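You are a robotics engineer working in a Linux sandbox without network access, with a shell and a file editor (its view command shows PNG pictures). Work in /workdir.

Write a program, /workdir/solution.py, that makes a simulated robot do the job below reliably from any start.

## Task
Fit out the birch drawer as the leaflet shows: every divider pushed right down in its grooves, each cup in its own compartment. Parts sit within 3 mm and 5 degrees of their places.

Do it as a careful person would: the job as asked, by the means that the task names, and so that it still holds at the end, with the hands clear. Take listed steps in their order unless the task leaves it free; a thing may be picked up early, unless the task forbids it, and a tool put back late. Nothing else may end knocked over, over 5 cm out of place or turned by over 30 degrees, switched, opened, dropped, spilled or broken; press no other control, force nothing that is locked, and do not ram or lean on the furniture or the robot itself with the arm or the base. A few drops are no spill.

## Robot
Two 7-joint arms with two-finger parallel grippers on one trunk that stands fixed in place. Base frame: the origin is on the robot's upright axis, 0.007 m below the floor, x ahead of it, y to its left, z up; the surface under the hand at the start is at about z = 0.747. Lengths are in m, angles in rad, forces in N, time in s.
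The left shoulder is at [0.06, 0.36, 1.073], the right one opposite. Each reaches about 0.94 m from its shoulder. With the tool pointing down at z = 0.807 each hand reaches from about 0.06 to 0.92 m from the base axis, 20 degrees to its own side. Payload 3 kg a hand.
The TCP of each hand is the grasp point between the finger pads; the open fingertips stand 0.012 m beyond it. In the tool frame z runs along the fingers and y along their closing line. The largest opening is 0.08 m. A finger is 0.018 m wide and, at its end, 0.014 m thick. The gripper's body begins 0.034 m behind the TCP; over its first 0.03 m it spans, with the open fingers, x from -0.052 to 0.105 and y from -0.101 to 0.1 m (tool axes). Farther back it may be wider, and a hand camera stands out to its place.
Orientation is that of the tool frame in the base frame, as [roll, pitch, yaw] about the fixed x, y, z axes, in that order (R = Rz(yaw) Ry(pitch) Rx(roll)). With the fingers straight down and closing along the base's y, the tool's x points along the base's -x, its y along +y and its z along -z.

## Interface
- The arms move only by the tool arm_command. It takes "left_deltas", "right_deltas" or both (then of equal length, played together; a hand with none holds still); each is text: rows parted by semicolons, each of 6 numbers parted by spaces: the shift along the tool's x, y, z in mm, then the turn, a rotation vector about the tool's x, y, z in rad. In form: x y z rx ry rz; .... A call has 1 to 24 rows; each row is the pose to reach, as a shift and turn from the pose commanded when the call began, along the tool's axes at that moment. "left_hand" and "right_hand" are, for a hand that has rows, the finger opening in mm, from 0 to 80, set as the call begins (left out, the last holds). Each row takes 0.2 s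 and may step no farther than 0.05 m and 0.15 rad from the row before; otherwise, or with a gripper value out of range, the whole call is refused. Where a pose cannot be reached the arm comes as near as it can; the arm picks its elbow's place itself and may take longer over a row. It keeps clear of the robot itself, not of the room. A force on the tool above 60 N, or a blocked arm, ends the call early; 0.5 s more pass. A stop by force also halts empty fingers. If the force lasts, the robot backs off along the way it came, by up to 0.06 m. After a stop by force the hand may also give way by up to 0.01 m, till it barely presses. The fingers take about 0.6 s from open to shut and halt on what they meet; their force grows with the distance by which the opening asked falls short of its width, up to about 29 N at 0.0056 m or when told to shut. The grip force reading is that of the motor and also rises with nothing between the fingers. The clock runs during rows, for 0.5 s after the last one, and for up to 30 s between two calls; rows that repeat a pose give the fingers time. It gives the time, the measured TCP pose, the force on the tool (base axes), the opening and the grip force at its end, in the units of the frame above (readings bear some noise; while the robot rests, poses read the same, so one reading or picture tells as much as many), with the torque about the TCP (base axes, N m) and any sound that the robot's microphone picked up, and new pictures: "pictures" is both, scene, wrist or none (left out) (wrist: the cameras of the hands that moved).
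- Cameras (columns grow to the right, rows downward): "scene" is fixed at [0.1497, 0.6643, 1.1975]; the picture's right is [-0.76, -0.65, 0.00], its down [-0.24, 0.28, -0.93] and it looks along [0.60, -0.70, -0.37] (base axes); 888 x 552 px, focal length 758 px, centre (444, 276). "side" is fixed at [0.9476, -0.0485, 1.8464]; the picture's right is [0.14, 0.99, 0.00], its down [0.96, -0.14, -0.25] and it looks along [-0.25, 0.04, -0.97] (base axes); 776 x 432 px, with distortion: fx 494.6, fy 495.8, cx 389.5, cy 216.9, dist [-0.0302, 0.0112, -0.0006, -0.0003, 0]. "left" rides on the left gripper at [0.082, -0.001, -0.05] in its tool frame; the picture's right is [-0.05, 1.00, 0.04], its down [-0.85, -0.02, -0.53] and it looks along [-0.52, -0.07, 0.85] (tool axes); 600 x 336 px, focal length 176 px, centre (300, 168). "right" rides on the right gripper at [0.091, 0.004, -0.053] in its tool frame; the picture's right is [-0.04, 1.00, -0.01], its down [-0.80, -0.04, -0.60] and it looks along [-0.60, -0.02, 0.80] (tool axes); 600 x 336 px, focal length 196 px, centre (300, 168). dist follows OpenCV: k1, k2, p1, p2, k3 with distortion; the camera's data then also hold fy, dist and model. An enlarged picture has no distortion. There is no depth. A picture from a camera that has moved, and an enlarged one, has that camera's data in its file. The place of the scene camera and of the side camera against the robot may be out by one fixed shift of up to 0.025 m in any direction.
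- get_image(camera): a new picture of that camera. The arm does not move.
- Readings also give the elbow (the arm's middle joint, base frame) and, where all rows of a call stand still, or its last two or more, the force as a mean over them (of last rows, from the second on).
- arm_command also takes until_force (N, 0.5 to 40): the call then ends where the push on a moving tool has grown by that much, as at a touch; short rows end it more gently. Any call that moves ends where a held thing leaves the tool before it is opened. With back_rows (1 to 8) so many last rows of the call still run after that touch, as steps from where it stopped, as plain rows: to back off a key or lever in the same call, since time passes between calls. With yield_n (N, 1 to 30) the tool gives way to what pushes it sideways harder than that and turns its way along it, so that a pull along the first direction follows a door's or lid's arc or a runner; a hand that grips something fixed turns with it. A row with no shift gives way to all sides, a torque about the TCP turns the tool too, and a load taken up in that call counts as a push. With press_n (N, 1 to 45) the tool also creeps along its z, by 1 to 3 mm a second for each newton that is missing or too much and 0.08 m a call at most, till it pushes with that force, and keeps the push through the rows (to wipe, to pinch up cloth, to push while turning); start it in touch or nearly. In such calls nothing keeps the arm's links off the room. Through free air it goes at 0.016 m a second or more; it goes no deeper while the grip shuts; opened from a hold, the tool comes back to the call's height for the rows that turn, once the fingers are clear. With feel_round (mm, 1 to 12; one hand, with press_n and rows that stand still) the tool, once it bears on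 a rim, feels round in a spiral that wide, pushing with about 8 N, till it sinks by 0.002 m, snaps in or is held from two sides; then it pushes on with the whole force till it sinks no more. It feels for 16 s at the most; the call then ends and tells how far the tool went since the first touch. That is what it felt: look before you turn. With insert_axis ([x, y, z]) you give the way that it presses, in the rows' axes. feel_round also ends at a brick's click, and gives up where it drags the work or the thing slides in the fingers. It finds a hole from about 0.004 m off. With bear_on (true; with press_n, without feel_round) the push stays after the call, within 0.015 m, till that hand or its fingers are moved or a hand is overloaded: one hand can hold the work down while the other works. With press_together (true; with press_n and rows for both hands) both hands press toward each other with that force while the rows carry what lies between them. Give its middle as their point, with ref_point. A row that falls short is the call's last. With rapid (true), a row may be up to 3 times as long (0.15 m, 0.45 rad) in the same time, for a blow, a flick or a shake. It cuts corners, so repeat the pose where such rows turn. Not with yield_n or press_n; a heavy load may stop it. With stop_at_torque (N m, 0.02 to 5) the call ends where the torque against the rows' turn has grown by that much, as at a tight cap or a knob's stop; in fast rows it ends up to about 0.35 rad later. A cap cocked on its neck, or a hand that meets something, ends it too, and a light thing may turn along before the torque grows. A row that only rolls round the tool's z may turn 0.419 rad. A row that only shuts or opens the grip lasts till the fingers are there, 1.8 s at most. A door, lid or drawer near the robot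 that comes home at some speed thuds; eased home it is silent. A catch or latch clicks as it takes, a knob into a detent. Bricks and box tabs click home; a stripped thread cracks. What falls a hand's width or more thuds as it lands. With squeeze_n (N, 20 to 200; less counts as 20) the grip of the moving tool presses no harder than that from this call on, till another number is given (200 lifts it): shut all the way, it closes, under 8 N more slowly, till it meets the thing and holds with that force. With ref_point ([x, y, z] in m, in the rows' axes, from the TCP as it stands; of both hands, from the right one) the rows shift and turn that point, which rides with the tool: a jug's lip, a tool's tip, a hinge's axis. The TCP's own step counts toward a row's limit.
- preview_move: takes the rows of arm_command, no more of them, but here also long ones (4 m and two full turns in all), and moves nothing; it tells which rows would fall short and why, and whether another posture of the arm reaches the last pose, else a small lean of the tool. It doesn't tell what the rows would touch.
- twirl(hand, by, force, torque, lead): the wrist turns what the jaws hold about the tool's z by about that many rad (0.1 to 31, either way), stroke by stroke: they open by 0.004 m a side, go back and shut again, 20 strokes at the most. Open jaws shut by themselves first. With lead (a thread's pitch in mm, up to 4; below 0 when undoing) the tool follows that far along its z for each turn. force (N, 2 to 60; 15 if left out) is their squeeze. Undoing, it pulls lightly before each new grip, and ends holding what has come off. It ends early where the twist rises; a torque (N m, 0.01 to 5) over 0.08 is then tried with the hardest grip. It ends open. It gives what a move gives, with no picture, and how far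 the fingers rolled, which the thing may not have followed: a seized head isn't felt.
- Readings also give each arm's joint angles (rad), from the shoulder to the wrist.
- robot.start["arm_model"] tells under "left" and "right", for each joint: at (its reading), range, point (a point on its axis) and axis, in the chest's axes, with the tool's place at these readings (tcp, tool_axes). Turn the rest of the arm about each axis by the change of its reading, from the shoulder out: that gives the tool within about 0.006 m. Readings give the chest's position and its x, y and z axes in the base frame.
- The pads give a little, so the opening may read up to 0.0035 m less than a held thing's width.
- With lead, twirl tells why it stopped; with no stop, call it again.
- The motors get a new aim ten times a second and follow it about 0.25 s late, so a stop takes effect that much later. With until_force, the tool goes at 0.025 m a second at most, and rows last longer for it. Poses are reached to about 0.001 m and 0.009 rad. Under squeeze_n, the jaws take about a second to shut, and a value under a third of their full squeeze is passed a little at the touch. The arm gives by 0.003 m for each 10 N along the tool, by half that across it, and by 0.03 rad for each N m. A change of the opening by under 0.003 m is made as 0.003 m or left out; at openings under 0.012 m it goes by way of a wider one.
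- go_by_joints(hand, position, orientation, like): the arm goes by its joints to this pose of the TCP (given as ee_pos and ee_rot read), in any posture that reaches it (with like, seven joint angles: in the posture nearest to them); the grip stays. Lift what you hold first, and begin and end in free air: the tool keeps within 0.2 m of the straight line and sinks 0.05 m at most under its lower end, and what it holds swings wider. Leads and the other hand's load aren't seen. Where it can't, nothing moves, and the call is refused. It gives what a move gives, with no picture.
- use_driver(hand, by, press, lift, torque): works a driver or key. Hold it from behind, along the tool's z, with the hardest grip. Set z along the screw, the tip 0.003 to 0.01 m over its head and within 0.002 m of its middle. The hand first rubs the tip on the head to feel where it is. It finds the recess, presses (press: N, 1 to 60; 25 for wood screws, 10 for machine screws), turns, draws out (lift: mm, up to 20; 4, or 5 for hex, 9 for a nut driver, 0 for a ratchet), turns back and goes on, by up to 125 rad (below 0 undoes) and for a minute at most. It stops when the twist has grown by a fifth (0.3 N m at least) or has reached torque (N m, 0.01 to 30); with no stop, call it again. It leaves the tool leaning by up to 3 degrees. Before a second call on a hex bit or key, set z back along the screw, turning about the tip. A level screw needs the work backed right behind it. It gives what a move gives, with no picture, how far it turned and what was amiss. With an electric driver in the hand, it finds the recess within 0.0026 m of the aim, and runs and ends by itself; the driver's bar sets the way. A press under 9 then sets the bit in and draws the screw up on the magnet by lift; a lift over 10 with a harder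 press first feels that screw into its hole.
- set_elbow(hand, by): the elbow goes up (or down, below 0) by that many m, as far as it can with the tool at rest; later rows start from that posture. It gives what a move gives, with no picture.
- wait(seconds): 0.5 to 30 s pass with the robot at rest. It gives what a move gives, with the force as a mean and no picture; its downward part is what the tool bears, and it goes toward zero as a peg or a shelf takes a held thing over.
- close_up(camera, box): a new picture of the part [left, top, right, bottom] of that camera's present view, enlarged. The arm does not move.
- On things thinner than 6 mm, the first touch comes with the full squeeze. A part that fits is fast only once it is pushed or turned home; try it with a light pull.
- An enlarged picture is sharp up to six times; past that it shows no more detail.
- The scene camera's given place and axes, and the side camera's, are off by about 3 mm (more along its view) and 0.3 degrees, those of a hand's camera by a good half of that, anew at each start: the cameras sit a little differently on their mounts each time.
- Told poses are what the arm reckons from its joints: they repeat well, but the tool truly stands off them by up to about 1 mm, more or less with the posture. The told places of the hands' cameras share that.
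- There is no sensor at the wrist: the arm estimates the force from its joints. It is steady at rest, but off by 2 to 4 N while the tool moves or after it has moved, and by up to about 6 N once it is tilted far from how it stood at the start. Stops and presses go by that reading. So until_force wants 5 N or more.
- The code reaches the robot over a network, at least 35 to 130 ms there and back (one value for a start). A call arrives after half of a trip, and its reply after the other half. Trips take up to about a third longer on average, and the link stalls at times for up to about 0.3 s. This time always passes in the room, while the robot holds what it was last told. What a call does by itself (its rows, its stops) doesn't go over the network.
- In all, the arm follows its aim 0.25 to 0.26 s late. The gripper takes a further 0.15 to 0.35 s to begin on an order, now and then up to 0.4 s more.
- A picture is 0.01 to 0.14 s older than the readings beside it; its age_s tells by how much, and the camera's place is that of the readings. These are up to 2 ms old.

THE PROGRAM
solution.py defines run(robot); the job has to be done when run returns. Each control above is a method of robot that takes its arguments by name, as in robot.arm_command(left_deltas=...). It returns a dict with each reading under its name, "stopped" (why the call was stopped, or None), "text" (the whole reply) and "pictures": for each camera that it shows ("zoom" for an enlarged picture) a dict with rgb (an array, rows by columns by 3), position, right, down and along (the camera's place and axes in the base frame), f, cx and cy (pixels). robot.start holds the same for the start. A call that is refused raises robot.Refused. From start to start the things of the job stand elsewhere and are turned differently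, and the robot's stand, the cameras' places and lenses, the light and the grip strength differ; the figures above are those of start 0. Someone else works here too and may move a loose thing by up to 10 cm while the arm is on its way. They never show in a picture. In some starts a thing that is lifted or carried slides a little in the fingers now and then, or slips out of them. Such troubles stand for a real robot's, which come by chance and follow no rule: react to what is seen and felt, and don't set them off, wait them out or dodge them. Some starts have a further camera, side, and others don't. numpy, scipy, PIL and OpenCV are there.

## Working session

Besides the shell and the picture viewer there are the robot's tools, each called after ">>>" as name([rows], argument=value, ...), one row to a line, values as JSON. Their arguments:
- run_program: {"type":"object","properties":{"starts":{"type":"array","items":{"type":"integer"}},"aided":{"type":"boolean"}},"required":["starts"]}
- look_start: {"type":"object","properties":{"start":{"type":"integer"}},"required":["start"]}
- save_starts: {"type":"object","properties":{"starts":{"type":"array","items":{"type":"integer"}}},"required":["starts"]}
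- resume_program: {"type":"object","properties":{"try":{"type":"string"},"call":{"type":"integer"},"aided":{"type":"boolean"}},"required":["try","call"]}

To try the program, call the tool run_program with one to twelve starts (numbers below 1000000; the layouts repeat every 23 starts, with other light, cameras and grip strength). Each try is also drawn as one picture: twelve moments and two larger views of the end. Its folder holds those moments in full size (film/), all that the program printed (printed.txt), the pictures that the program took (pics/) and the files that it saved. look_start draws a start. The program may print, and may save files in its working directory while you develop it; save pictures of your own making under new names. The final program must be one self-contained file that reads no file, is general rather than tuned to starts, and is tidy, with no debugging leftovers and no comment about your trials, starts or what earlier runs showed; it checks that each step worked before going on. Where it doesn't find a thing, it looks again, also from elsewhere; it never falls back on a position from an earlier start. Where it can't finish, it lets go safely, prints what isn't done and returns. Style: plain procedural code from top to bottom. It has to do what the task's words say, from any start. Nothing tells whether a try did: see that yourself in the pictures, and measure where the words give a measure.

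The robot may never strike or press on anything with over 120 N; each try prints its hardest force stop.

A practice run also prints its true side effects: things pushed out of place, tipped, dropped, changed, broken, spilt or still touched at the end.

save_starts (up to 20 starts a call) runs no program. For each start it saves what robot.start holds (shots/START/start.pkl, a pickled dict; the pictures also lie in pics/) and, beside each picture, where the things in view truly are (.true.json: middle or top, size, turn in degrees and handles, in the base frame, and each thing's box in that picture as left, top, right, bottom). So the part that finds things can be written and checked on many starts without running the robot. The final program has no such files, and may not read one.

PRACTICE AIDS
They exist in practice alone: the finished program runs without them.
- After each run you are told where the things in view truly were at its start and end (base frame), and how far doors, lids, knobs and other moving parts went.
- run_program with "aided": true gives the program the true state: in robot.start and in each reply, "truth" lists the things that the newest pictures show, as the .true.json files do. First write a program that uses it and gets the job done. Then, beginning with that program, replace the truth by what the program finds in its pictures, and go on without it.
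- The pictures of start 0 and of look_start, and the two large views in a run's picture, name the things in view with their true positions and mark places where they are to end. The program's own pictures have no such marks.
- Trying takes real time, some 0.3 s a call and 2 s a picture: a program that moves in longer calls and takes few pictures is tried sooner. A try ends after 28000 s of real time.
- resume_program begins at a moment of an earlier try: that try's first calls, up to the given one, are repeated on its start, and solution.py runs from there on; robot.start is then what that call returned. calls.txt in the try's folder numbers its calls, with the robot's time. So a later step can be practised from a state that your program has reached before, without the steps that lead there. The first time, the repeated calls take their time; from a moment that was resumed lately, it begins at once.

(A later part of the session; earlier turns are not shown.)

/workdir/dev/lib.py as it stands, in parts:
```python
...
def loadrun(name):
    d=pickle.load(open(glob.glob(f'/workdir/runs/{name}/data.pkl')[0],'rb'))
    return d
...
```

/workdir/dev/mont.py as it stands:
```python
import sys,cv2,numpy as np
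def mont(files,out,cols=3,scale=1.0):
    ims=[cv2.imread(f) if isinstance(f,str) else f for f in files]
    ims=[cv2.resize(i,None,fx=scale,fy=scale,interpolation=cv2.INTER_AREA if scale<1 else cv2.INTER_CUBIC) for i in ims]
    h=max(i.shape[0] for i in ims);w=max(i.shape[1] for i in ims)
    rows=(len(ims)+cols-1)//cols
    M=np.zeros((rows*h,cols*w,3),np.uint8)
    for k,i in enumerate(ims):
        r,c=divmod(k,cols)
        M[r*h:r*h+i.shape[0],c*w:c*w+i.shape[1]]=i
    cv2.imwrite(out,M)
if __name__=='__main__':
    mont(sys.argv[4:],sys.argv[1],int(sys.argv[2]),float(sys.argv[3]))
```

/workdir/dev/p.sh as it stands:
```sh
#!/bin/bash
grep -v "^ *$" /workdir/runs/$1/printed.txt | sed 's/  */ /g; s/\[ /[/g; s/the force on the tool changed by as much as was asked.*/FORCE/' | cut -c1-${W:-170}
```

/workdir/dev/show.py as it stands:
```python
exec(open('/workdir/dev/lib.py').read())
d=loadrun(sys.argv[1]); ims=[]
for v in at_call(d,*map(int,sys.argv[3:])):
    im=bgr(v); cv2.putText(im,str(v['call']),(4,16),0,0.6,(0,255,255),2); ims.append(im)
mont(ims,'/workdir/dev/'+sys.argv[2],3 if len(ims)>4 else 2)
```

>>> run_program(starts=[75,73,92,93,94,95,96,97,99,100,102,103], aided=true)

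```text
start 75: the program ran to its end; ended at 922 s after 468 calls; force stops 0; side effects: none; picture: runs/019_start75/film.png
truly, at the start (base frame, m): birch drawer middle [0.617, 0.023, 0.775], turned -87.0 degrees; long drawer rail middle [0.84, -0.038, 0.773], turned 100.0 degrees; grooved divider middle [0.718, 0.416, 0.773], turned 138.0 degrees; grooved divider middle [0.698, 0.373, 0.773], turned 139.0 degrees; grooved divider middle [0.657, 0.349, 0.773], turned 138.0 degrees; grooved divider middle [0.627, 0.315, 0.773], turned 138.0 degrees; short divider middle [0.532, -0.289, 0.773], turned -93.0 degrees; short divider middle [0.574, -0.291, 0.773], turned -93.0 degrees; short divider middle [0.616, -0.293, 0.773], turned -93.0 degrees; short divider middle [0.658, -0.295, 0.773], turned -93.0 degrees; short divider middle [0.7, -0.297, 0.773], turned -93.0 degrees; short divider middle [0.743, -0.299, 0.773], turned -93.0 degrees; short divider middle [0.785, -0.301, 0.773], turned -93.0 degrees; white organizer cup middle [0.752, -0.402, 0.775], turned -91.0 degrees; blue organizer cup middle [0.622, -0.419, 0.775], turned 13.0 degrees; red organizer cup middle [0.912, -0.404, 0.775], turned -82.0 degrees
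truly, at the end (base frame, m): birch drawer middle [0.62, 0.023, 0.775], turned -87.0 degrees; long drawer rail middle [0.667, 0.026, 0.773], turned 93.0 degrees; grooved divider middle [0.589, -0.097, 0.773], turned -176.0 degrees; grooved divider middle [0.584, -0.018, 0.773], turned -176.0 degrees; grooved divider middle [0.58, 0.06, 0.773], turned -176.0 degrees; grooved divider middle [0.575, 0.138, 0.773], turned -176.0 degrees; short divider middle [0.7, 0.146, 0.773], turned -177.0 degrees; short divider middle [0.704, 0.067, 0.773], turned -177.0 degrees; short divider middle [0.709, -0.011, 0.773], turned -177.0 degrees; short divider middle [0.572, 0.177, 0.773], turned -86.0 degrees; short divider middle [0.618, 0.103, 0.806], turned -87.0 degrees; short divider middle [0.547, -0.059, 0.807], turned -87.0 degrees; short divider middle [0.591, -0.135, 0.773], turned -88.0 degrees; white organizer cup middle [0.697, 0.184, 0.781], turned -14.0 degrees; blue organizer cup middle [0.703, 0.106, 0.781], turned 121.0 degrees; red organizer cup middle [0.706, 0.029, 0.781], turned -46.0 degrees

start 73: the program ran to its end; ended at 935 s after 445 calls; force stops 0; side effects: none; picture: runs/019_start73/film.png
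truly, at the start (base frame, m): birch drawer middle [0.668, -0.221, 0.768], turned -94.0 degrees; long drawer rail middle [0.856, -0.26, 0.766], turned 81.0 degrees; grooved divider middle [0.848, 0.181, 0.766], turned 154.0 degrees; grooved divider middle [0.829, 0.14, 0.766], turned 154.0 degrees; grooved divider middle [0.816, 0.097, 0.766], turned 155.0 degrees; grooved divider middle [0.79, 0.059, 0.766], turned 154.0 degrees; short divider middle [0.536, -0.476, 0.766], turned -104.0 degrees; short divider middle [0.578, -0.479, 0.766], turned -102.0 degrees; short divider middle [0.617, -0.496, 0.766], turned -104.0 degrees; short divider middle [0.658, -0.507, 0.766], turned -104.0 degrees; short divider middle [0.699, -0.517, 0.766], turned -104.0 degrees; short divider middle [0.739, -0.528, 0.766], turned -104.0 degrees; short divider middle [0.779, -0.541, 0.766], turned -106.0 degrees; white organizer cup middle [0.842, -0.599, 0.769], turned -78.0 degrees; blue organizer cup middle [0.646, -0.656, 0.769], turned -162.0 degrees; red organizer cup middle [0.516, -0.569, 0.769], turned -23.0 degrees
truly, at the end (base frame, m): birch drawer middle [0.673, -0.219, 0.768], turned -94.0 degrees; long drawer rail middle [0.72, -0.222, 0.766], turned 86.0 degrees; grooved divider middle [0.627, -0.333, 0.767], turned -4.0 degrees; grooved divider middle [0.632, -0.255, 0.766], turned -4.0 degrees; grooved divider middle [0.638, -0.177, 0.766], turned 176.0 degrees; grooved divider middle [0.643, -0.1, 0.766], turned 176.0 degrees; short divider middle [0.767, -0.108, 0.766], turned 175.0 degrees; short divider middle [0.761, -0.186, 0.766], turned 175.0 degrees; short divider middle [0.756, -0.264, 0.766], turned 176.0 degrees; short divider middle [0.645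, -0.061, 0.766], turned -94.0 degrees; short divider middle [0.68, -0.141, 0.797], turned -94.0 degrees; short divider middle [0.59, -0.291, 0.793], turned -94.0 degrees; short divider middle [0.624, -0.372, 0.766], turned -95.0 degrees; white organizer cup middle [0.769, -0.07, 0.775], turned 24.0 degrees; blue organizer cup middle [0.765, -0.148, 0.775], turned -89.0 degrees; red organizer cup middle [0.76, -0.225, 0.775], turned 17.0 degrees

start 92: the program ran to its end; ended at 1162 s after 551 calls; force stops 1, the hardest at 236 N; side effects: none; picture: runs/019_start92/film.png
truly, at the start (base frame, m): birch drawer middle [0.682, 0.014, 0.775], turned -88.0 degrees; long drawer rail middle [0.849, 0.003, 0.773], turned 94.0 degrees; grooved divider middle [0.729, 0.385, 0.773], turned -169.0 degrees; grooved divider middle [0.737, 0.344, 0.773], turned -169.0 degrees; grooved divider middle [0.745, 0.303, 0.773], turned -169.0 degrees; grooved divider middle [0.753, 0.262, 0.773], turned -169.0 degrees; short divider middle [0.554, -0.254, 0.773], turned -101.0 degrees; short divider middle [0.592, -0.261, 0.773], turned -101.0 degrees; short divider middle [0.63, -0.269, 0.773], turned -101.0 degrees; short divider middle [0.668, -0.276, 0.773], turned -101.0 degrees; short divider middle [0.707, -0.284, 0.773], turned -101.0 degrees; short divider middle [0.745, -0.291, 0.773], turned -101.0 degrees; short divider middle [0.783, -0.298, 0.773], turned -101.0 degrees; white organizer cup middle [0.654, -0.386, 0.776], turned -106.0 degrees; blue organizer cup middle [0.944, -0.441, 0.776], turned -52.0 degrees; red organizer cup middle [0.798, -0.437, 0.776], turned -105.0 degrees
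truly, at the end (base frame, m): birch drawer middle [0.685, 0.016, 0.775], turned -88.0 degrees; long drawer rail middle [0.729, 0.017, 0.773], turned 92.0 degrees; grooved divider middle [0.646, 0.123, 0.773], turned -178.0 degrees; grooved divider middle [0.649, 0.051, 0.773], turned -178.0 degrees; grooved divider middle [0.651, -0.021, 0.773], turned -178.0 degrees; grooved divider middle [0.654, -0.094, 0.773], turned -178.0 degrees; short divider middle [0.761, 0.127, 0.773], turned 3.0 degrees; short divider middle [0.763, 0.055, 0.773], turned 3.0 degrees; short divider middle [0.765, -0.017, 0.773], turned -178.0 degrees; short divider middle [0.644, 0.159, 0.773], turned -87.0 degrees; short divider middle [0.684, 0.088, 0.773], turned -88.0 degrees; short divider middle [0.615, -0.058, 0.773], turned -88.0 degrees; short divider middle [0.655, -0.129, 0.773], turned -89.0 degrees; white organizer cup middle [0.758, 0.165, 0.781], turned -26.0 degrees; blue organizer cup middle [0.763, 0.092, 0.781], turned 35.0 degrees; red organizer cup middle [0.765, 0.019, 0.781], turned 46.0 degrees

start 93: the program ran to its end; ended at 896 s after 415 calls; force stops 0; side effects: none; picture: runs/019_start93/film.png
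truly, at the start (base frame, m): birch drawer middle [0.692, -0.081, 0.772], turned -101.0 degrees; long drawer rail middle [0.9, -0.135, 0.77], turned 90.0 degrees; grooved divider middle [0.757, 0.333, 0.77], turned 165.0 degrees; grooved divider middle [0.745, 0.286, 0.77], turned 165.0 degrees; grooved divider middle [0.732, 0.239, 0.77], turned 165.0 degrees; grooved divider middle [0.719, 0.193, 0.77], turned 165.0 degrees; short divider middle [0.538, -0.353, 0.77], turned -100.0 degrees; short divider middle [0.585, -0.344, 0.77], turned -101.0 degrees; short divider middle [0.63, -0.353, 0.77], turned -101.0 degrees; short divider middle [0.674, -0.362, 0.77], turned -101.0 degrees; short divider middle [0.718, -0.371, 0.77], turned -101.0 degrees; short divider middle [0.759, -0.392, 0.77], turned -101.0 degrees; short divider middle [0.807, -0.388, 0.77], turned -101.0 degrees; white organizer cup middle [0.885, -0.509, 0.773], turned -124.0 degrees; blue organizer cup middle [0.756, -0.498, 0.773], turned -47.0 degrees; red organizer cup middle [0.639, -0.481, 0.773], turned -141.0 degrees
truly, at the end (base frame, m): birch drawer middle [0.691, -0.078, 0.772], turned -101.0 degrees; long drawer rail middle [0.741, -0.087, 0.77], turned 79.0 degrees; grooved divider middle [0.628, -0.194, 0.77], turned 170.0 degrees; grooved divider middle [0.643, -0.111, 0.77], turned 169.0 degrees; grooved divider middle [0.659, -0.029, 0.77], turned 169.0 degrees; grooved divider middle [0.675, 0.054, 0.77], turned 170.0 degrees; short divider middle [0.807, 0.028, 0.77], turned -11.0 degrees; short divider middle [0.79, -0.054, 0.77], turned 169.0 degrees; short divider middle [0.775, -0.137, 0.77], turned 169.0 degrees; short divider middle [0.682, 0.094, 0.77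], turned -100.0 degrees; short divider middle [0.709, 0.006, 0.77], turned -101.0 degrees; short divider middle [0.593, -0.144, 0.771], turned -101.0 degrees; short divider middle [0.619, -0.235, 0.77], turned -102.0 degrees; white organizer cup middle [0.815, 0.07, 0.779], turned -134.0 degrees; blue organizer cup middle [0.799, -0.014, 0.779], turned 19.0 degrees; red organizer cup middle [0.782, -0.097, 0.779], turned -93.0 degrees

start 94: the program ran to its end; ended at 747 s after 357 calls; force stops 0; side effects: none; picture: runs/019_start94/film.png
truly, at the start (base frame, m): birch drawer middle [0.63, -0.035, 0.775], turned -91.0 degrees; long drawer rail middle [0.873, 0.006, 0.773], turned 88.0 degrees; grooved divider middle [0.705, 0.36, 0.773], turned 155.0 degrees; grooved divider middle [0.686, 0.319, 0.773], turned 155.0 degrees; grooved divider middle [0.668, 0.278, 0.773], turned -25.0 degrees; grooved divider middle [0.649, 0.237, 0.773], turned -25.0 degrees; short divider middle [0.551, -0.33, 0.773], turned -94.0 degrees; short divider middle [0.593, -0.333, 0.773], turned -94.0 degrees; short divider middle [0.634, -0.34, 0.773], turned -94.0 degrees; short divider middle [0.677, -0.338, 0.773], turned -94.0 degrees; short divider middle [0.719, -0.34, 0.773], turned -94.0 degrees; short divider middle [0.761, -0.337, 0.773], turned -94.0 degrees; short divider middle [0.803, -0.346, 0.773], turned -94.0 degrees; white organizer cup middle [0.648, -0.429, 0.775], turned -104.0 degrees; blue organizer cup middle [0.731, -0.498, 0.775], turned 107.0 degrees; red organizer cup middle [0.862, -0.449, 0.775], turned -101.0 degrees
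truly, at the end (base frame, m): birch drawer middle [0.63, -0.035, 0.775], turned -91.0 degrees; long drawer rail middle [0.677, -0.035, 0.773], turned 89.0 degrees; grooved divider middle [0.59, -0.151, 0.773], turned 179.0 degrees; grooved divider middle [0.592, -0.073, 0.773], turned 179.0 degrees; grooved divider middle [0.593, 0.005, 0.773], turned -1.0 degrees; grooved divider middle [0.594, 0.084, 0.773], turned -1.0 degrees; short divider middle [0.717, 0.082, 0.773], turned 179.0 degrees; short divider middle [0.717, 0.003, 0.773], turned 178.0 degrees; short divider middle [0.716, -0.075, 0.773], turned 179.0 degrees; short divider middle [0.594, 0.122, 0.773], turned -90.0 degrees; short divider middle [0.633, 0.045, 0.773], turned -91.0 degrees; short divider middle [0.551, -0.11, 0.772], turned -91.0 degrees; short divider middle [0.589, -0.19, 0.773], turned -92.0 degrees; white organizer cup middle [0.717, 0.12, 0.781], turned -42.0 degrees; blue organizer cup middle [0.717, 0.044, 0.781], turned 151.0 degrees; red organizer cup middle [0.716, -0.035, 0.781], turned 17.0 degrees

start 95: the program ran to its end; ended at 783 s after 374 calls; force stops 0; side effects: none; picture: runs/019_start95/film.png
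truly, at the start (base frame, m): birch drawer middle [0.667, -0.055, 0.765], turned 89.0 degrees; long drawer rail middle [0.86, 0.047, 0.763], turned 93.0 degrees; grooved divider middle [0.653, 0.315, 0.763], turned 178.0 degrees; grooved divider middle [0.652, 0.272, 0.763], turned 178.0 degrees; grooved divider middle [0.65, 0.228, 0.763], turned 178.0 degrees; grooved divider middle [0.649, 0.185, 0.763], turned 178.0 degrees; short divider middle [0.531, -0.316, 0.763], turned -92.0 degrees; short divider middle [0.573, -0.31, 0.763], turned -92.0 degrees; short divider middle [0.614, -0.303, 0.763], turned -92.0 degrees; short divider middle [0.654, -0.313, 0.763], turned -92.0 degrees; short divider middle [0.694, -0.315, 0.763], turned -92.0 degrees; short divider middle [0.735, -0.322, 0.763], turned -91.0 degrees; short divider middle [0.775, -0.318, 0.763], turned -92.0 degrees; white organizer cup middle [0.765, -0.447, 0.766], turned -123.0 degrees; blue organizer cup middle [0.891, -0.329, 0.766], turned 24.0 degrees; red organizer cup middle [0.604, -0.437, 0.766], turned -91.0 degrees
truly, at the end (base frame, m): birch drawer middle [0.671, -0.055, 0.765], turned 89.0 degrees; long drawer rail middle [0.625, -0.053, 0.763], turned 89.0 degrees; grooved divider middle [0.711, 0.058, 0.763], turned 179.0 degrees; grooved divider middle [0.71, -0.017, 0.763], turned 179.0 degrees; grooved divider middle [0.708, -0.092, 0.763], turned 179.0 degrees; grooved divider middle [0.707, -0.167, 0.763], turned 179.0 degrees; short divider middle [0.586, -0.166, 0.763], turned 180.0 degrees; short divider middle [0.587, -0.09, 0.763], turned 179.0 degrees; short divider middle [0.588, -0.015, 0.763], turned 179.0 degrees; short divider middle [0.706, -0.206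, 0.763], turned -91.0 degrees; short divider middle [0.669, -0.128, 0.763], turned -91.0 degrees; short divider middle [0.749, 0.021, 0.763], turned -91.0 degrees; short divider middle [0.711, 0.096, 0.763], turned -90.0 degrees; white organizer cup middle [0.585, -0.203, 0.771], turned -107.0 degrees; blue organizer cup middle [0.586, -0.129, 0.771], turned 95.0 degrees; red organizer cup middle [0.587, -0.053, 0.771], turned -63.0 degrees

start 96: the program ran to its end; ended at 813 s after 382 calls; force stops 0; side effects: none; picture: runs/019_start96/film.png
truly, at the start (base frame, m): birch drawer middle [0.668, -0.221, 0.768], turned -94.0 degrees; long drawer rail middle [0.856, -0.26, 0.766], turned 81.0 degrees; grooved divider middle [0.848, 0.181, 0.766], turned 154.0 degrees; grooved divider middle [0.829, 0.14, 0.766], turned 154.0 degrees; grooved divider middle [0.816, 0.097, 0.766], turned 155.0 degrees; grooved divider middle [0.79, 0.059, 0.766], turned 154.0 degrees; short divider middle [0.536, -0.476, 0.766], turned -104.0 degrees; short divider middle [0.578, -0.479, 0.766], turned -102.0 degrees; short divider middle [0.617, -0.496, 0.766], turned -104.0 degrees; short divider middle [0.658, -0.507, 0.766], turned -104.0 degrees; short divider middle [0.699, -0.517, 0.766], turned -104.0 degrees; short divider middle [0.739, -0.528, 0.766], turned -104.0 degrees; short divider middle [0.779, -0.541, 0.766], turned -106.0 degrees; white organizer cup middle [0.842, -0.599, 0.769], turned -78.0 degrees; blue organizer cup middle [0.646, -0.656, 0.769], turned -162.0 degrees; red organizer cup middle [0.516, -0.569, 0.769], turned -23.0 degrees
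truly, at the end (base frame, m): birch drawer middle [0.676, -0.22, 0.768], turned -94.0 degrees; long drawer rail middle [0.723, -0.222, 0.766], turned 86.0 degrees; grooved divider middle [0.63, -0.333, 0.766], turned -4.0 degrees; grooved divider middle [0.635, -0.255, 0.766], turned -4.0 degrees; grooved divider middle [0.641, -0.178, 0.766], turned 176.0 degrees; grooved divider middle [0.646, -0.1, 0.766], turned 176.0 degrees; short divider middle [0.77, -0.109, 0.766], turned 175.0 degrees; short divider middle [0.765, -0.187, 0.766], turned 175.0 degrees; short divider middle [0.758, -0.264, 0.766], turned 176.0 degrees; short divider middle [0.649, -0.06, 0.766], turned -93.0 degrees; short divider middle [0.684, -0.141, 0.766], turned -94.0 degrees; short divider middle [0.593, -0.291, 0.766], turned -94.0 degrees; short divider middle [0.626, -0.372, 0.766], turned -95.0 degrees; white organizer cup middle [0.772, -0.071, 0.775], turned 22.0 degrees; blue organizer cup middle [0.767, -0.148, 0.775], turned -91.0 degrees; red organizer cup middle [0.762, -0.227, 0.775], turned 15.0 degrees

start 97: the program ran to its end; ended at 1780 s after 1063 calls; force stops 0; side effects: none; picture: runs/019_start97/film.png
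truly, at the start (base frame, m): birch drawer middle [0.7, -0.107, 0.773], turned -95.0 degrees; long drawer rail middle [0.871, -0.131, 0.771], turned 88.0 degrees; grooved divider middle [0.792, 0.325, 0.771], turned 156.0 degrees; grooved divider middle [0.782, 0.284, 0.771], turned 156.0 degrees; grooved divider middle [0.764, 0.245, 0.771], turned 156.0 degrees; grooved divider middle [0.747, 0.207, 0.771], turned 156.0 degrees; short divider middle [0.578, -0.351, 0.771], turned -95.0 degrees; short divider middle [0.617, -0.355, 0.771], turned -95.0 degrees; short divider middle [0.657, -0.369, 0.771], turned -95.0 degrees; short divider middle [0.696, -0.362, 0.771], turned -95.0 degrees; short divider middle [0.735, -0.366, 0.771], turned -95.0 degrees; short divider middle [0.774, -0.369, 0.771], turned -95.0 degrees; short divider middle [0.813, -0.373, 0.771], turned -95.0 degrees; white organizer cup middle [0.568, -0.466, 0.773], turned -83.0 degrees; blue organizer cup middle [0.85, -0.571, 0.773], turned -155.0 degrees; red organizer cup middle [0.741, -0.49, 0.773], turned -115.0 degrees
truly, at the end (base frame, m): birch drawer middle [0.7, -0.104, 0.773], turned -95.0 degrees; long drawer rail middle [0.744, -0.108, 0.771], turned 85.0 degrees; grooved divider middle [0.654, -0.21, 0.771], turned 175.0 degrees; grooved divider middle [0.66, -0.137, 0.771], turned 175.0 degrees; grooved divider middle [0.668, -0.064, 0.771], turned 175.0 degrees; grooved divider middle [0.674, 0.009, 0.771], turned 175.0 degrees; short divider middle [0.791, -0.003, 0.771], turned 174.0 degrees; short divider middle [0.784, -0.075, 0.771], turned 174.0 degrees; short divider middle [0.777, -0.148, 0.771], turned 174.0 degrees; short divider middle [0.678, 0.045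, 0.771], turned -95.0 degrees; short divider middle [0.708, -0.031, 0.771], turned -95.0 degrees; short divider middle [0.62, -0.169, 0.771], turned -95.0 degrees; short divider middle [0.65, -0.246, 0.771], turned -96.0 degrees; white organizer cup middle [0.452, -0.375, 0.771], turned -93.0 degrees; blue organizer cup middle [0.85, -0.571, 0.773], turned -155.0 degrees; red organizer cup middle [0.741, -0.49, 0.773], turned -115.0 degrees

start 99: the program ran to its end; ended at 864 s after 424 calls; force stops 0; side effects: none; picture: runs/019_start99/film.png
truly, at the start (base frame, m): birch drawer middle [0.644, 0.011, 0.779], turned 100.0 degrees; long drawer rail middle [0.88, -0.02, 0.777], turned 84.0 degrees; grooved divider middle [0.738, 0.433, 0.777], turned 164.0 degrees; grooved divider middle [0.726, 0.392, 0.777], turned 164.0 degrees; grooved divider middle [0.714, 0.35, 0.777], turned 164.0 degrees; grooved divider middle [0.703, 0.308, 0.777], turned 164.0 degrees; short divider middle [0.606, -0.283, 0.777], turned -91.0 degrees; short divider middle [0.646, -0.284, 0.777], turned -91.0 degrees; short divider middle [0.687, -0.284, 0.777], turned -91.0 degrees; short divider middle [0.727, -0.285, 0.777], turned -91.0 degrees; short divider middle [0.767, -0.292, 0.777], turned -93.0 degrees; short divider middle [0.807, -0.286, 0.777], turned -91.0 degrees; short divider middle [0.848, -0.287, 0.777], turned -91.0 degrees; white organizer cup middle [0.783, -0.445, 0.779], turned -82.0 degrees; blue organizer cup middle [0.509, -0.278, 0.779], turned 130.0 degrees; red organizer cup middle [0.92, -0.357, 0.779], turned -57.0 degrees
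truly, at the end (base frame, m): birch drawer middle [0.645, 0.011, 0.779], turned 100.0 degrees; long drawer rail middle [0.601, 0.003, 0.777], turned 100.0 degrees; grooved divider middle [0.663, 0.129, 0.777], turned -170.0 degrees; grooved divider middle [0.676, 0.055, 0.777], turned -170.0 degrees; grooved divider middle [0.69, -0.018, 0.777], turned -170.0 degrees; grooved divider middle [0.704, -0.092, 0.777], turned -170.0 degrees; short divider middle [0.585, -0.114, 0.777], turned -169.0 degrees; short divider middle [0.571, -0.04, 0.777], turned -169.0 degrees; short divider middle [0.558, 0.034, 0.777], turned -169.0 degrees; short divider middle [0.71, -0.129, 0.777], turned -80.0 degrees; short divider middle [0.659, -0.061, 0.777], turned -79.0 degrees; short divider middle [0.707, 0.099, 0.777], turned -80.0 degrees; short divider middle [0.655, 0.165, 0.777], turned -79.0 degrees; white organizer cup middle [0.591, -0.151, 0.785], turned -12.0 degrees; blue organizer cup middle [0.577, -0.077, 0.785], turned 141.0 degrees; red organizer cup middle [0.564, -0.005, 0.785], turned -13.0 degrees

start 100: the program ran to its end; ended at 814 s after 411 calls; force stops 0; side effects: none; picture: runs/019_start100/film.png
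truly, at the start (base frame, m): birch drawer middle [0.666, -0.002, 0.774], turned -98.0 degrees; long drawer rail middle [0.887, -0.006, 0.772], turned 79.0 degrees; grooved divider middle [0.833, 0.423, 0.772], turned 163.0 degrees; grooved divider middle [0.819, 0.377, 0.772], turned 163.0 degrees; grooved divider middle [0.804, 0.331, 0.772], turned 163.0 degrees; grooved divider middle [0.79, 0.285, 0.772], turned 163.0 degrees; short divider middle [0.568, -0.271, 0.772], turned -99.0 degrees; short divider middle [0.612, -0.277, 0.772], turned -99.0 degrees; short divider middle [0.657, -0.284, 0.772], turned -99.0 degrees; short divider middle [0.699, -0.298, 0.772], turned -99.0 degrees; short divider middle [0.745, -0.297, 0.772], turned -99.0 degrees; short divider middle [0.788, -0.314, 0.772], turned -97.0 degrees; short divider middle [0.834, -0.314, 0.772], turned -97.0 degrees; white organizer cup middle [0.942, -0.386, 0.774], turned -118.0 degrees; blue organizer cup middle [0.732, -0.391, 0.774], turned -128.0 degrees; red organizer cup middle [0.567, -0.411, 0.774], turned 6.0 degrees
truly, at the end (base frame, m): birch drawer middle [0.671, 0.0, 0.774], turned -98.0 degrees; long drawer rail middle [0.721, -0.007, 0.772], turned 82.0 degrees; grooved divider middle [0.614, -0.117, 0.772], turned 172.0 degrees; grooved divider middle [0.625, -0.035, 0.772], turned 172.0 degrees; grooved divider middle [0.637, 0.047, 0.772], turned 172.0 degrees; grooved divider middle [0.648, 0.129, 0.772], turned 172.0 degrees; short divider middle [0.781, 0.11, 0.772], turned -8.0 degrees; short divider middle [0.769, 0.028, 0.772], turned 171.0 degrees; short divider middle [0.756, -0.054, 0.772], turned 171.0 degrees; short divider middle [0.654, 0.17, 0.772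], turned -98.0 degrees; short divider middle [0.685, 0.083, 0.772], turned -98.0 degrees; short divider middle [0.577, -0.07, 0.772], turned -98.0 degrees; short divider middle [0.607, -0.158, 0.772], turned -99.0 degrees; white organizer cup middle [0.758, -0.016, 0.781], turned -137.0 degrees; blue organizer cup middle [0.732, -0.391, 0.774], turned -128.0 degrees; red organizer cup middle [0.567, -0.411, 0.774], turned 6.0 degrees

start 102: the program ran to its end; ended at 1505 s after 904 calls; force stops 0; side effects: pressed on porch wall with the arm or base; picture: runs/019_start102/film.png
truly, at the start (base frame, m): birch drawer middle [0.646, -0.02, 0.763], turned -95.0 degrees; long drawer rail middle [0.874, 0.018, 0.761], turned 95.0 degrees; grooved divider middle [0.713, 0.383, 0.761], turned 179.0 degrees; grooved divider middle [0.712, 0.337, 0.761], turned 179.0 degrees; grooved divider middle [0.711, 0.292, 0.761], turned 179.0 degrees; grooved divider middle [0.711, 0.247, 0.761], turned 179.0 degrees; short divider middle [0.44, -0.302, 0.761], turned -94.0 degrees; short divider middle [0.482, -0.305, 0.761], turned -94.0 degrees; short divider middle [0.524, -0.301, 0.761], turned -93.0 degrees; short divider middle [0.566, -0.31, 0.761], turned -94.0 degrees; short divider middle [0.608, -0.319, 0.761], turned -92.0 degrees; short divider middle [0.651, -0.316, 0.761], turned -94.0 degrees; short divider middle [0.693, -0.319, 0.761], turned -94.0 degrees; white organizer cup middle [0.785, -0.329, 0.764], turned -82.0 degrees; blue organizer cup middle [0.788, -0.405, 0.764], turned -5.0 degrees; red organizer cup middle [0.679, -0.471, 0.764], turned -61.0 degrees
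truly, at the end (base frame, m): birch drawer middle [0.647, -0.02, 0.763], turned -95.0 degrees; long drawer rail middle [0.695, -0.024, 0.761], turned 85.0 degrees; grooved divider middle [0.599, -0.134, 0.761], turned 175.0 degrees; grooved divider middle [0.606, -0.055, 0.761], turned 175.0 degrees; grooved divider middle [0.613, 0.023, 0.761], turned 175.0 degrees; grooved divider middle [0.621, 0.101, 0.761], turned 175.0 degrees; short divider middle [0.745, 0.089, 0.761], turned 174.0 degrees; short divider middle [0.738, 0.011, 0.761], turned 174.0 degrees; short divider middle [0.594, -0.172, 0.761], turned -97.0 degrees; short divider middle [0.73, -0.067, 0.761], turned 174.0 degrees; short divider middle [0.624, 0.14, 0.761], turned -94.0 degrees; short divider middle [0.657, 0.06, 0.761], turned -95.0 degrees; short divider middle [0.562, -0.09, 0.761], turned -95.0 degrees; white organizer cup middle [0.748, 0.127, 0.77], turned -11.0 degrees; blue organizer cup middle [0.741, 0.049, 0.77], turned 64.0 degrees; red organizer cup middle [0.679, -0.471, 0.764], turned -61.0 degrees

start 103: the program ran to its end; ended at 295 s after 130 calls; force stops 0; side effects: none; picture: runs/019_start103/film.png
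truly, at the start (base frame, m): birch drawer middle [0.706, 0.026, 0.779], turned -96.0 degrees; long drawer rail middle [0.913, 0.08, 0.777], turned 77.0 degrees; grooved divider middle [0.693, 0.471, 0.777], turned 173.0 degrees; grooved divider middle [0.687, 0.424, 0.777], turned 173.0 degrees; grooved divider middle [0.681, 0.376, 0.777], turned 173.0 degrees; grooved divider middle [0.675, 0.328, 0.777], turned 173.0 degrees; short divider middle [0.579, -0.249, 0.777], turned -95.0 degrees; short divider middle [0.622, -0.256, 0.777], turned -94.0 degrees; short divider middle [0.668, -0.257, 0.777], turned -95.0 degrees; short divider middle [0.712, -0.261, 0.777], turned -95.0 degrees; short divider middle [0.757, -0.265, 0.777], turned -95.0 degrees; short divider middle [0.801, -0.28, 0.777], turned -96.0 degrees; short divider middle [0.846, -0.273, 0.777], turned -95.0 degrees; white organizer cup middle [0.868, -0.378, 0.78], turned -92.0 degrees; blue organizer cup middle [0.712, -0.382, 0.78], turned -167.0 degrees; red organizer cup middle [0.632, -0.348, 0.78], turned -102.0 degrees
truly, at the end (base frame, m): birch drawer middle [0.627, 0.043, 0.779], turned -96.0 degrees; long drawer rail middle [0.556, 0.033, 0.807], turned 87.0 degrees; grooved divider middle [0.693, 0.471, 0.777], turned 173.0 degrees; grooved divider middle [0.687, 0.424, 0.777], turned 173.0 degrees; grooved divider middle [0.681, 0.376, 0.777], turned 173.0 degrees; grooved divider middle [0.675, 0.328, 0.777], turned 173.0 degrees; short divider middle [0.579, -0.249, 0.777], turned -95.0 degrees; short divider middle [0.622, -0.256, 0.777], turned -94.0 degrees; short divider middle [0.668, -0.257, 0.777], turned -95.0 degrees; short divider middle [0.712, -0.261,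 0.777], turned -95.0 degrees; short divider middle [0.757, -0.265, 0.777], turned -95.0 degrees; short divider middle [0.801, -0.28, 0.777], turned -96.0 degrees; short divider middle [0.846, -0.273, 0.777], turned -95.0 degrees; white organizer cup middle [0.868, -0.378, 0.78], turned -92.0 degrees; blue organizer cup middle [0.712, -0.382, 0.78], turned -167.0 degrees; red organizer cup middle [0.632, -0.348, 0.78], turned -102.0 degrees
```

```bash
cd /workdir && cat > dev/ev.sh <<'E'
#!/bin/bash
for r in /workdir/runs/$1_*; do n=$(basename $r); echo "== $n"; W=${W:-150} /workdir/dev/p.sh $n | grep -v "FORCE" | grep -E "\] (STUCK|MISSED|REPLY|pull|DONE)|looking again|may not|Error|Traceback|Not done" | sed 's/the commanded pose is now the measured one//; s/out of reach, approached as far as the arm can//' | head -${N:-14}; done
E
chmod +x dev/ev.sh; dev/ev.sh 019
```

```text
== 019_start100
[270] MISSED THE GROOVE
white cup: the part is not where it was; looking again.
[410] STUCK not all parts were found
== 019_start102
cross divider: there is no way to take the cross divider; looking again.
[368] REPLY stopped in row 7 (right hand): the arm was blocked (forearm on something outside);  the right fo
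[369] REPLY None hardest press of base, trunk or arm so far: 38 N | stops so far: 1
[371] REPLY None hardest press of base, trunk or arm so far: 38 N | stops so far: 1
[372] REPLY None hardest press of base, trunk or arm so far: 38 N | stops so far: 1
[373] REPLY None hardest press of base, trunk or arm so far: 38 N | stops so far: 1
[374] REPLY None hardest press of base, trunk or arm so far: 38 N | stops so far: 1
[375] REPLY None hardest press of base, trunk or arm so far: 38 N | stops so far: 1
[378] REPLY None hardest press of base, trunk or arm so far: 38 N | stops so far: 1
[379] REPLY None hardest press of base, trunk or arm so far: 38 N | stops so far: 1
[380] REPLY None hardest press of base, trunk or arm so far: 38 N | stops so far: 1
[381] REPLY None hardest press of base, trunk or arm so far: 38 N | stops so far: 1
[383] REPLY stopped in row 7 (right hand): the arm was blocked (forearm on something outside);  the right fo
[384] REPLY None hardest press of base, trunk or arm so far: 39 N | stops so far: 2
== 019_start103
[37] pull
[55] REPLY stopped in row 11 (right hand): the arm was blocked (forearm on something outside);  the right fo
rail: the arm could not go on; looking again.
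[57] REPLY stopped in row 2 (right hand): the arm was blocked (forearm on something outside);  the right for
[58] REPLY None the right forearm leant on something, up to 23 N | stops so far: 2
[59] REPLY stopped in row 2 (right hand): the arm was blocked (forearm on something outside);  the right for
[60] REPLY stopped in row 3 (right hand): the arm was blocked;  the right forearm leant on something, up to 
[61] REPLY None the right forearm leant on something, up to 9 N | hardest press of base, trunk or arm so far: 44 N | stops so far: 4
[63] REPLY stopped in row 2 (right hand): the arm was blocked;  the right forearm leant on something, up to 
[64] REPLY None hardest press of base, trunk or arm so far: 44 N | stops so far: 5
[66] REPLY stopped in row 7 (right hand): the arm was blocked (forearm on something outside);  the right for
[67] REPLY None hardest press of base, trunk or arm so far: 44 N | stops so far: 6
[69] REPLY None hardest press of base, trunk or arm so far: 44 N | stops so far: 6
[70] REPLY None hardest press of base, trunk or arm so far: 44 N | stops so far: 6
== 019_start73
A divider may not be right down.
A divider may not be right down.
[444] DONE
== 019_start75
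A divider may not be right down.
A divider may not be right down.
[467] DONE
== 019_start92
[98] REPLY stopped in row 1 (left hand): the held thing left the tool;  stopped in row 1 (left hand): the he
grooved divider: the part did not come up; looking again.
[366] REPLY stopped in row 3 (right hand): the force on the tool passed its limit at 236 N (the readings are from after the stop); the commanded pose 
[367] REPLY None stops so far: 1, the hardest at 236 N
[369] REPLY None stops so far: 1, the hardest at 236 N
[370] REPLY None stops so far: 1, the hardest at 236 N
[372] REPLY None stops so far: 1, the hardest at 236 N
[373] REPLY None stops so far: 1, the hardest at 236 N
[374] REPLY None stops so far: 1, the hardest at 236 N
[375] REPLY None stops so far: 1, the hardest at 236 N
[376] REPLY None stops so far: 1, the hardest at 236 N
[377] REPLY None stops so far: 1, the hardest at 236 N
[378] REPLY None stops so far: 1, the hardest at 236 N
[379] REPLY None stops so far: 1, the hardest at 236 N
== 019_start93
[37] pull
[414] DONE
== 019_start94
[356] DONE
== 019_start95
[373] DONE
== 019_start96
[55] MISSED THE GROOVE
[381] DONE
== 019_start97
[321] REPLY stopped in row 6 (right hand): the held thing left the tool;  stopped in row 6 (right hand): the
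white cup: the arm could not go on; looking again.
white cup: there is no way to take the white cup; looking again.
white cup: there is no way to take the white cup; looking again.
white cup: there is no way to take the white cup; looking again.
white cup: there is no way to take the white cup; looking again.
white cup: there is no way to take the white cup; looking again.
white cup: there is no way to take the white cup; looking again.
white cup: there is no way to take the white cup; looking again.
white cup: there is no way to take the white cup; looking again.
white cup: there is no way to take the white cup; looking again.
white cup: there is no way to take the white cup; looking again.
white cup: there is no way to take the white cup; looking again.
[1062] STUCK the white cup could not be fitted
== 019_start99
[423] DONE
```

```bash
cd /workdir && W=200 dev/p.sh 019_start92 | grep -E "^\[(35[0-9]|36[0-9]|37[0-2])\]" | grep -v "stops so far"; echo; W=170 dev/p.sh 019_start75 | awk '/cross divider direct/{n++} n==2' | head -32
```

```text
[351] shut 0.0092 43.7
[355] drawer [0.49 0.45 0.01 0.21 0.61 0.21] 0.95
[356] register [1.3 -0.2 0.38 0.6 -3.64 -2.53] 0.87
[356] part [0.27 -0.07 0.93 0.09 6.14 2.35] 0.70
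[356] seat [0.22 -0.41 -0. -0. 0. -12.25] span 0.5
[357] A [1.72 -0.23 1.65 1.72 -0.27 10.56]
[358] B [-1.29 -0.15 -4.45 -1.29 -0.12 5.07]
[359] D [-1.34 -0.27 -14.78 -1.34 -0.24 -5.61]
[360] register [1.25 -0.22 0.45 -0.06 -4.19 -2.75] 0.81
[360] part [0.03 -0. -0.21 -0. 0.72 0. ] 0.73
[360] D2 [-1.31 -0.27 -14.97 -1.31 -0.24 -5.84]
[361] REPLY stopped in row 10 (right hand): FORCE
[361] depth 5.4
[365] preload 10.9 39.1
[366] pressed [0.29 -2.34 3.42 -1.59 2. 0. ] [-1.2, 0.1, 5.3]
[368] register [1.99 0.63 0.13 -0.93 -4.88 -3.59] 0.75
[368] part [-0.35 -0. -1.68 -0. -2.15 0. ] 0.82
[368] proud [0.34 0.26]
[369] white cup relay right cost 0.0 [0. 25.38 55.57] pitch -0.00 roll 0.00
[371] relocate cup [0.22 -0.31 0. -0. -0. -0. ] 0.87

[286] cross divider direct right cost 0.4 [0. 0. 35.27] pitch -0.00 roll 0.00
[288] relocate short [0.13 -0.36 -0. -0. 0. -5.57] 0.85
[290] shut 0.0101 39.1
[294] drawer [-0.31 0.29 0.15 -0.19 -1.95 -1.91] 0.98
[295] register [-0.88 -1.05 0.26 1.27 1.46 -2.88] 0.86
[295] part [-0.07 -0.02 -0.2 -0.07 4.73 -1.02] 0.83
[295] seat [-0.39 -1.25 -0. -0. -0. -1.73] span 0.1
[296] A [-1.96 0.81 2. -1.73 0.56 7.81]
[297] B [-0.26 0.28 -2.47 -0. 0.33 3.71]
[298] D [0.41 -0.06 -2.53 0.41 -0.16 -2.07]
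[299] register [0.14 -1.41 -0.44 1.04 -0.98 -2.24] 0.79
[299] part [-0.51 -0. 0.03 0. -4.18 0. ] 0.89
[299] D2 [-0.1 -0.06 -2.34 -0.1 -0.16 -2.19]
[300] REPLY stopped in row 4 (right hand): FORCE
[300] depth 41.2
[304] preload 14.2 39.9
[305] REPLY stopped in row 13 (right hand): FORCE
[305] pressed [-1.42 -5.54 3.93 15.59 -1.98 2.02] [-0.9, -0.9, 4.7]
[307] register [-0.28 -1.05 -0.26 2.03 -0.08 -2.7 ] 0.81
[307] part [2.36 0. -1.3 0. -3.34 0. ] 0.64
[307] proud [36.02 35.92]
[310] preload 12.2 52.3
[311] REPLY stopped in row 13 (right hand): FORCE
[311] pressed [-0.44 -1.87 -1. 6.59 -2. 0.01] [-1.3, -0.4, 3.2]
[313] register [-0.27 -1.05 -0.22 2.01 -0.04 -2.77] 0.81
[313] part [-0.62 -0. -1.36 0. 3.02 0. ] 0.74
[313] proud [35.56 35.68]
[316] preload 11.7 52.0
[317] REPLY stopped in row 13 (right hand): FORCE
[317] pressed [-1.04 -4.33 -0.46 10.6 -4.99 1.03] [-0.9, -2.1, 3.6]
[319] register [-0.24 -0.9 -0.16 2.13 -0.18 -2.5 ] 0.81
[319] part [0.89 0. -1.21 0. -5.94 0. ] 0.66
```

```bash
cd /workdir && python3 - <<'E'
exec(open('/workdir/dev/lib.py').read())
d=loadrun('019_start75')
print([(v['call'],v['by']) for v in d['views'] if 290<v['call']<400])
E
python3 dev/show.py 019_start75 a.png 299 307 331 342
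```

```text
[(294, 'hover'), (295, 'side_views'), (299, 'side_views'), (307, 'side_views'), (313, 'side_views'), (319, 'side_views'), (325, 'side_views'), (331, 'side_views'), (334, 'take'), (340, 'hover'), (341, 'side_views'), (345, 'side_views'), (353, 'side_views'), (359, 'side_views'), (365, 'side_views'), (371, 'side_views'), (377, 'side_views'), (380, 'take'), (386, 'hover'), (387, 'side_views'), (391, 'side_views'), (398, 'side_views')]
```

View /workdir/dev/a.png

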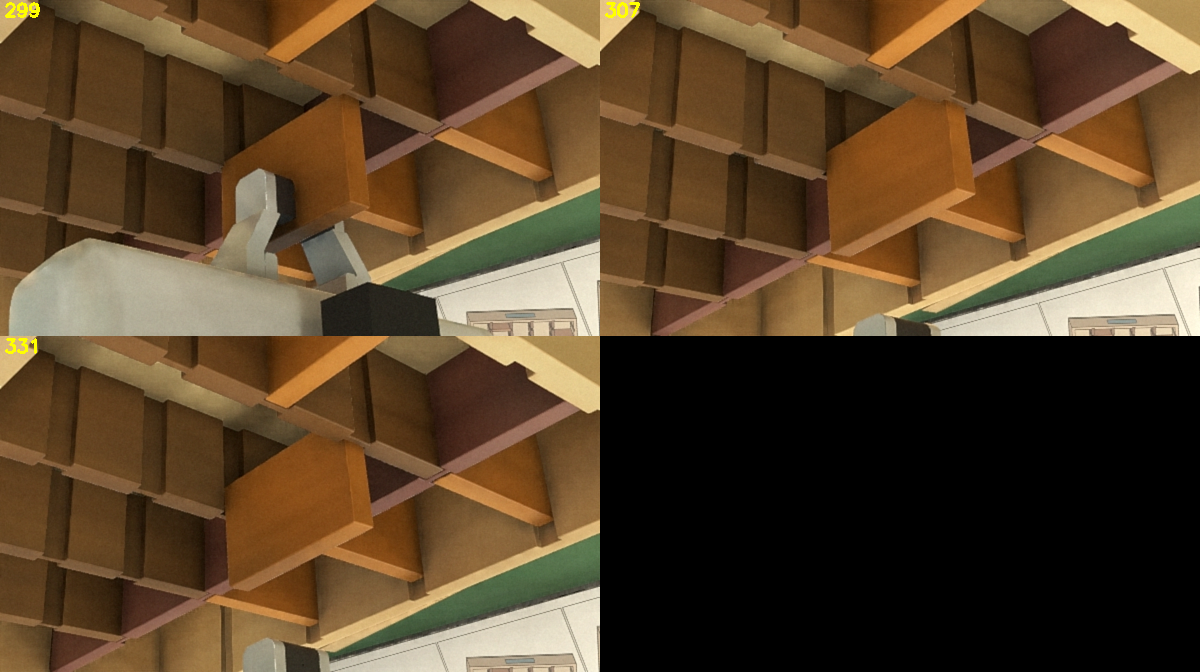

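```bash
cd /workdir && cat > dev/depths.py <<'E'
import glob,re,sys
for f in sorted(glob.glob('/workdir/runs/%s_start*/printed.txt'%sys.argv[1]),key=lambda f:int(f.split('start')[1].split('/')[0])%23):
    k=int(f.split('start')[1].split('/')[0]); out=[]
    for l in open(f):
        m=re.search(r'depth (\S+)',l)
        if m: out.append([m.group(1),0])
        if 'proud' in l: out[-1][1]+=1
    if len(out)>4: print('%2d %3d'%(k%23,k),' '.join('%5s%s'%(a,' ' if b==1 else '*' if b<5 else '!') for a,b in out))
E
python3 dev/depths.py '01[0-9]'
```

```text
 0  92  -0.1    6.4    5.9    7.7    6.5    1.1    0.3    1.1    0.6    1.0    6.3    5.4 
 0   0  -0.3*   0.7*   0.4*   0.5*   0.6*   0.3*   0.1*   0.5*   0.2*   0.3*   0.6*   0.4*
 1  93   1.3   14.7   16.1   13.8   14.9    0.8    0.4    0.6    0.7   40.7*  39.6   15.4 
 1  47   0.5   13.9    6.1   16.5   11.1    1.1   -0.0    0.2    0.6    4.4    3.7    3.9 
 1  24  -0.1*  14.0*  15.3*  14.0*  15.5*   5.3*   0.5*   0.9*   1.0*   0.7*   0.8*   0.6*
 1  70   0.4    2.4    3.6    7.8   13.6    0.6 
 2  94   0.3    2.0    9.1   12.5   10.0    0.3    0.6    0.2    0.5    5.6    4.3    0.7 
 3  95   0.7    2.5    4.8    4.8    3.5    0.5    0.0    0.1    0.6    2.8    2.7   10.2 
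 4  73  -0.0   11.9*  12.1*   0.8   10.5    0.4    0.3    0.5    0.8   41.0!  40.3!   0.7 
 4  96  -0.1    3.8    0.3   10.7    7.8    0.7    0.4    0.8    0.2    2.9    3.6    0.7 
 5  97  -0.0    0.4    1.2    0.7    1.2    0.7   -0.1    0.4    0.7    0.4    0.8    1.0 
 6  75   0.4   11.8   11.0!  -0.1   13.4!   0.8 
 6  75   0.0    6.4   12.9*  10.7*  11.6*   0.4    0.3    0.6    0.3   41.2!  41.0!   0.2 
 6  29  -0.4*   0.3*  -0.7*   1.0*   7.2*   0.6*   0.6*   1.0*   0.1*   0.5*   0.8*   0.7*
 7  99   0.0    8.9    4.5    9.7*   9.8*   0.5    0.2    0.3    0.5   37.7!  36.4*   0.6 
 8 100   0.6    3.8   12.8    4.9    0.7    0.4    0.9    0.7    0.3   17.3    4.9   14.7 
10 102   0.1   11.0   11.4   12.3*  12.7    0.6    0.2   11.9    0.7   36.8   37.4   13.6 
```

```bash
cd /workdir && cat > dev/spans.py <<'E'
import glob,re,sys
for f in sorted(glob.glob('/workdir/runs/%s_start*/printed.txt'%sys.argv[1]),key=lambda f:int(f.split('start')[1].split('/')[0])%23):
    k=int(f.split('start')[1].split('/')[0]); out=[]
    for l in open(f):
        m=re.search(r'span (\S+)',l)
        if m: sp=m.group(1)
        m=re.search(r'depth (\S+)',l)
        if m: out.append((sp,float(m.group(1))))
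    if len(out)>4: print('%3d'%(k),' '.join('%4s:%-2.0f'%(a,abs(b)) for a,b in out))
E
python3 dev/spans.py '01[6-9]'; W=110 dev/p.sh 019_start93 | grep -E "depth|preload|pressed|proud" | sed -n '5,12p;37,52p'
```

```text
 92  0.0:0   0.7:6   0.8:6   0.9:8   1.3:6  -0.3:1  -0.4:0  -0.5:1   0.2:1   0.1:1   0.0:6   0.5:5 
 93  0.0:1   0.7:15  0.4:16  0.5:14  1.1:15  0.1:1   0.1:0   0.0:1   0.4:1   0.2:41  0.1:40  0.8:15
 47  0.0:0   1.4:14  1.1:6   1.0:16  1.4:11 -0.6:1  -0.5:0  -0.4:0   0.2:1   0.3:4   0.0:4   0.7:4 
 70  0.0:0   0.8:2   0.7:4   0.7:8   1.1:14 -0.6:1 
 94  0.0:0   1.2:2   0.9:9   0.5:12  0.9:10 -0.1:0  -0.1:1  -0.1:0  -0.1:0  -0.0:6   0.2:4   0.6:1 
 95  0.0:1  -0.1:2  -0.3:5  -0.4:5  -0.3:4   0.6:0   0.5:0   0.5:0   0.0:1   0.1:3   0.2:3  -0.7:10
 73  0.0:0   0.6:12  0.4:12  0.2:1   1.1:10 -0.1:0  -0.0:0  -0.1:0   0.1:1   0.0:41 -0.4:40  1.2:1 
 96  0.0:0   1.0:4   0.8:0   0.9:11  1.4:8  -0.6:1  -0.5:0  -0.5:1   0.4:0  -0.2:3   0.1:4   0.6:1 
 97 -0.0:0   0.4:0   0.6:1   0.9:1   0.8:1  -0.7:1  -0.4:0  -0.4:0  -0.2:1   0.1:0   0.0:1   0.6:1 
 75 -0.0:0   1.0:12  0.9:11  0.8:0   1.3:13 -0.4:1 
 75 -0.0:0   0.9:6   0.8:13  0.9:11  1.3:12 -0.4:0  -0.4:0  -0.4:1   0.1:0   0.1:41  0.1:41  0.7:0 
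 99  0.0:0   0.2:9  -0.3:4  -0.4:10 -0.3:10  0.5:0   0.5:0   0.5:0   0.1:0   0.1:38  0.1:36 -0.1:1 
100 -0.0:1   0.8:4   0.8:13  0.7:5   1.1:1  -0.5:0  -0.5:1  -0.5:1  -0.1:0   2.4:17  0.7:5   1.0:15
102  0.0:0   0.9:11  0.8:11  0.9:12  1.2:13  0.2:1  -0.3:0  -0.3:12  0.1:1  -0.0:37  0.0:37  0.7:14
[113] depth 14.7
[117] preload 14.7 40.1
[118] pressed [-1.71 -0.51 12.37 -3.59 -2. -0. ] [0.6, -1.0, 4.5]
[120] proud [0.28 0.04]
[135] depth 16.1
[139] preload 13.6 39.5
[140] pressed [-3.8 -0.68 14.11 1.58 -14. -1.99] [1.5, -1.4, 4.2]
[142] proud [0.71 0.18]
[298] depth 40.7
[302] preload 13.3 41.0
[303] pressed [-1.53 -1.95 33.56 5.59 -0. -0. ] [-0.2, -3.3, 19.2]
[305] proud [4.93 5.02]
[308] preload 15.4 53.1
[309] pressed [-2.38 -3.56 2.85 6.6 -5.99 2.02] [-0.5, -1.8, 5.6]
[311] proud [-0.27 -0.23]
[326] depth 39.6
[330] preload 15.0 40.0
[331] pressed [-0.72 -1.9 37.05 0.59 2. 1. ] [-0.2, -1.2, 17.6]
[333] proud [0.64 0.81]
[348] depth 15.4
[352] preload 15.7 40.6
[353] pressed [-1.36 -1.3 13.18 3.59 -2. 0. ] [-0.5, -2.0, 5.6]
[355] proud [-0.04 -0.04]
```

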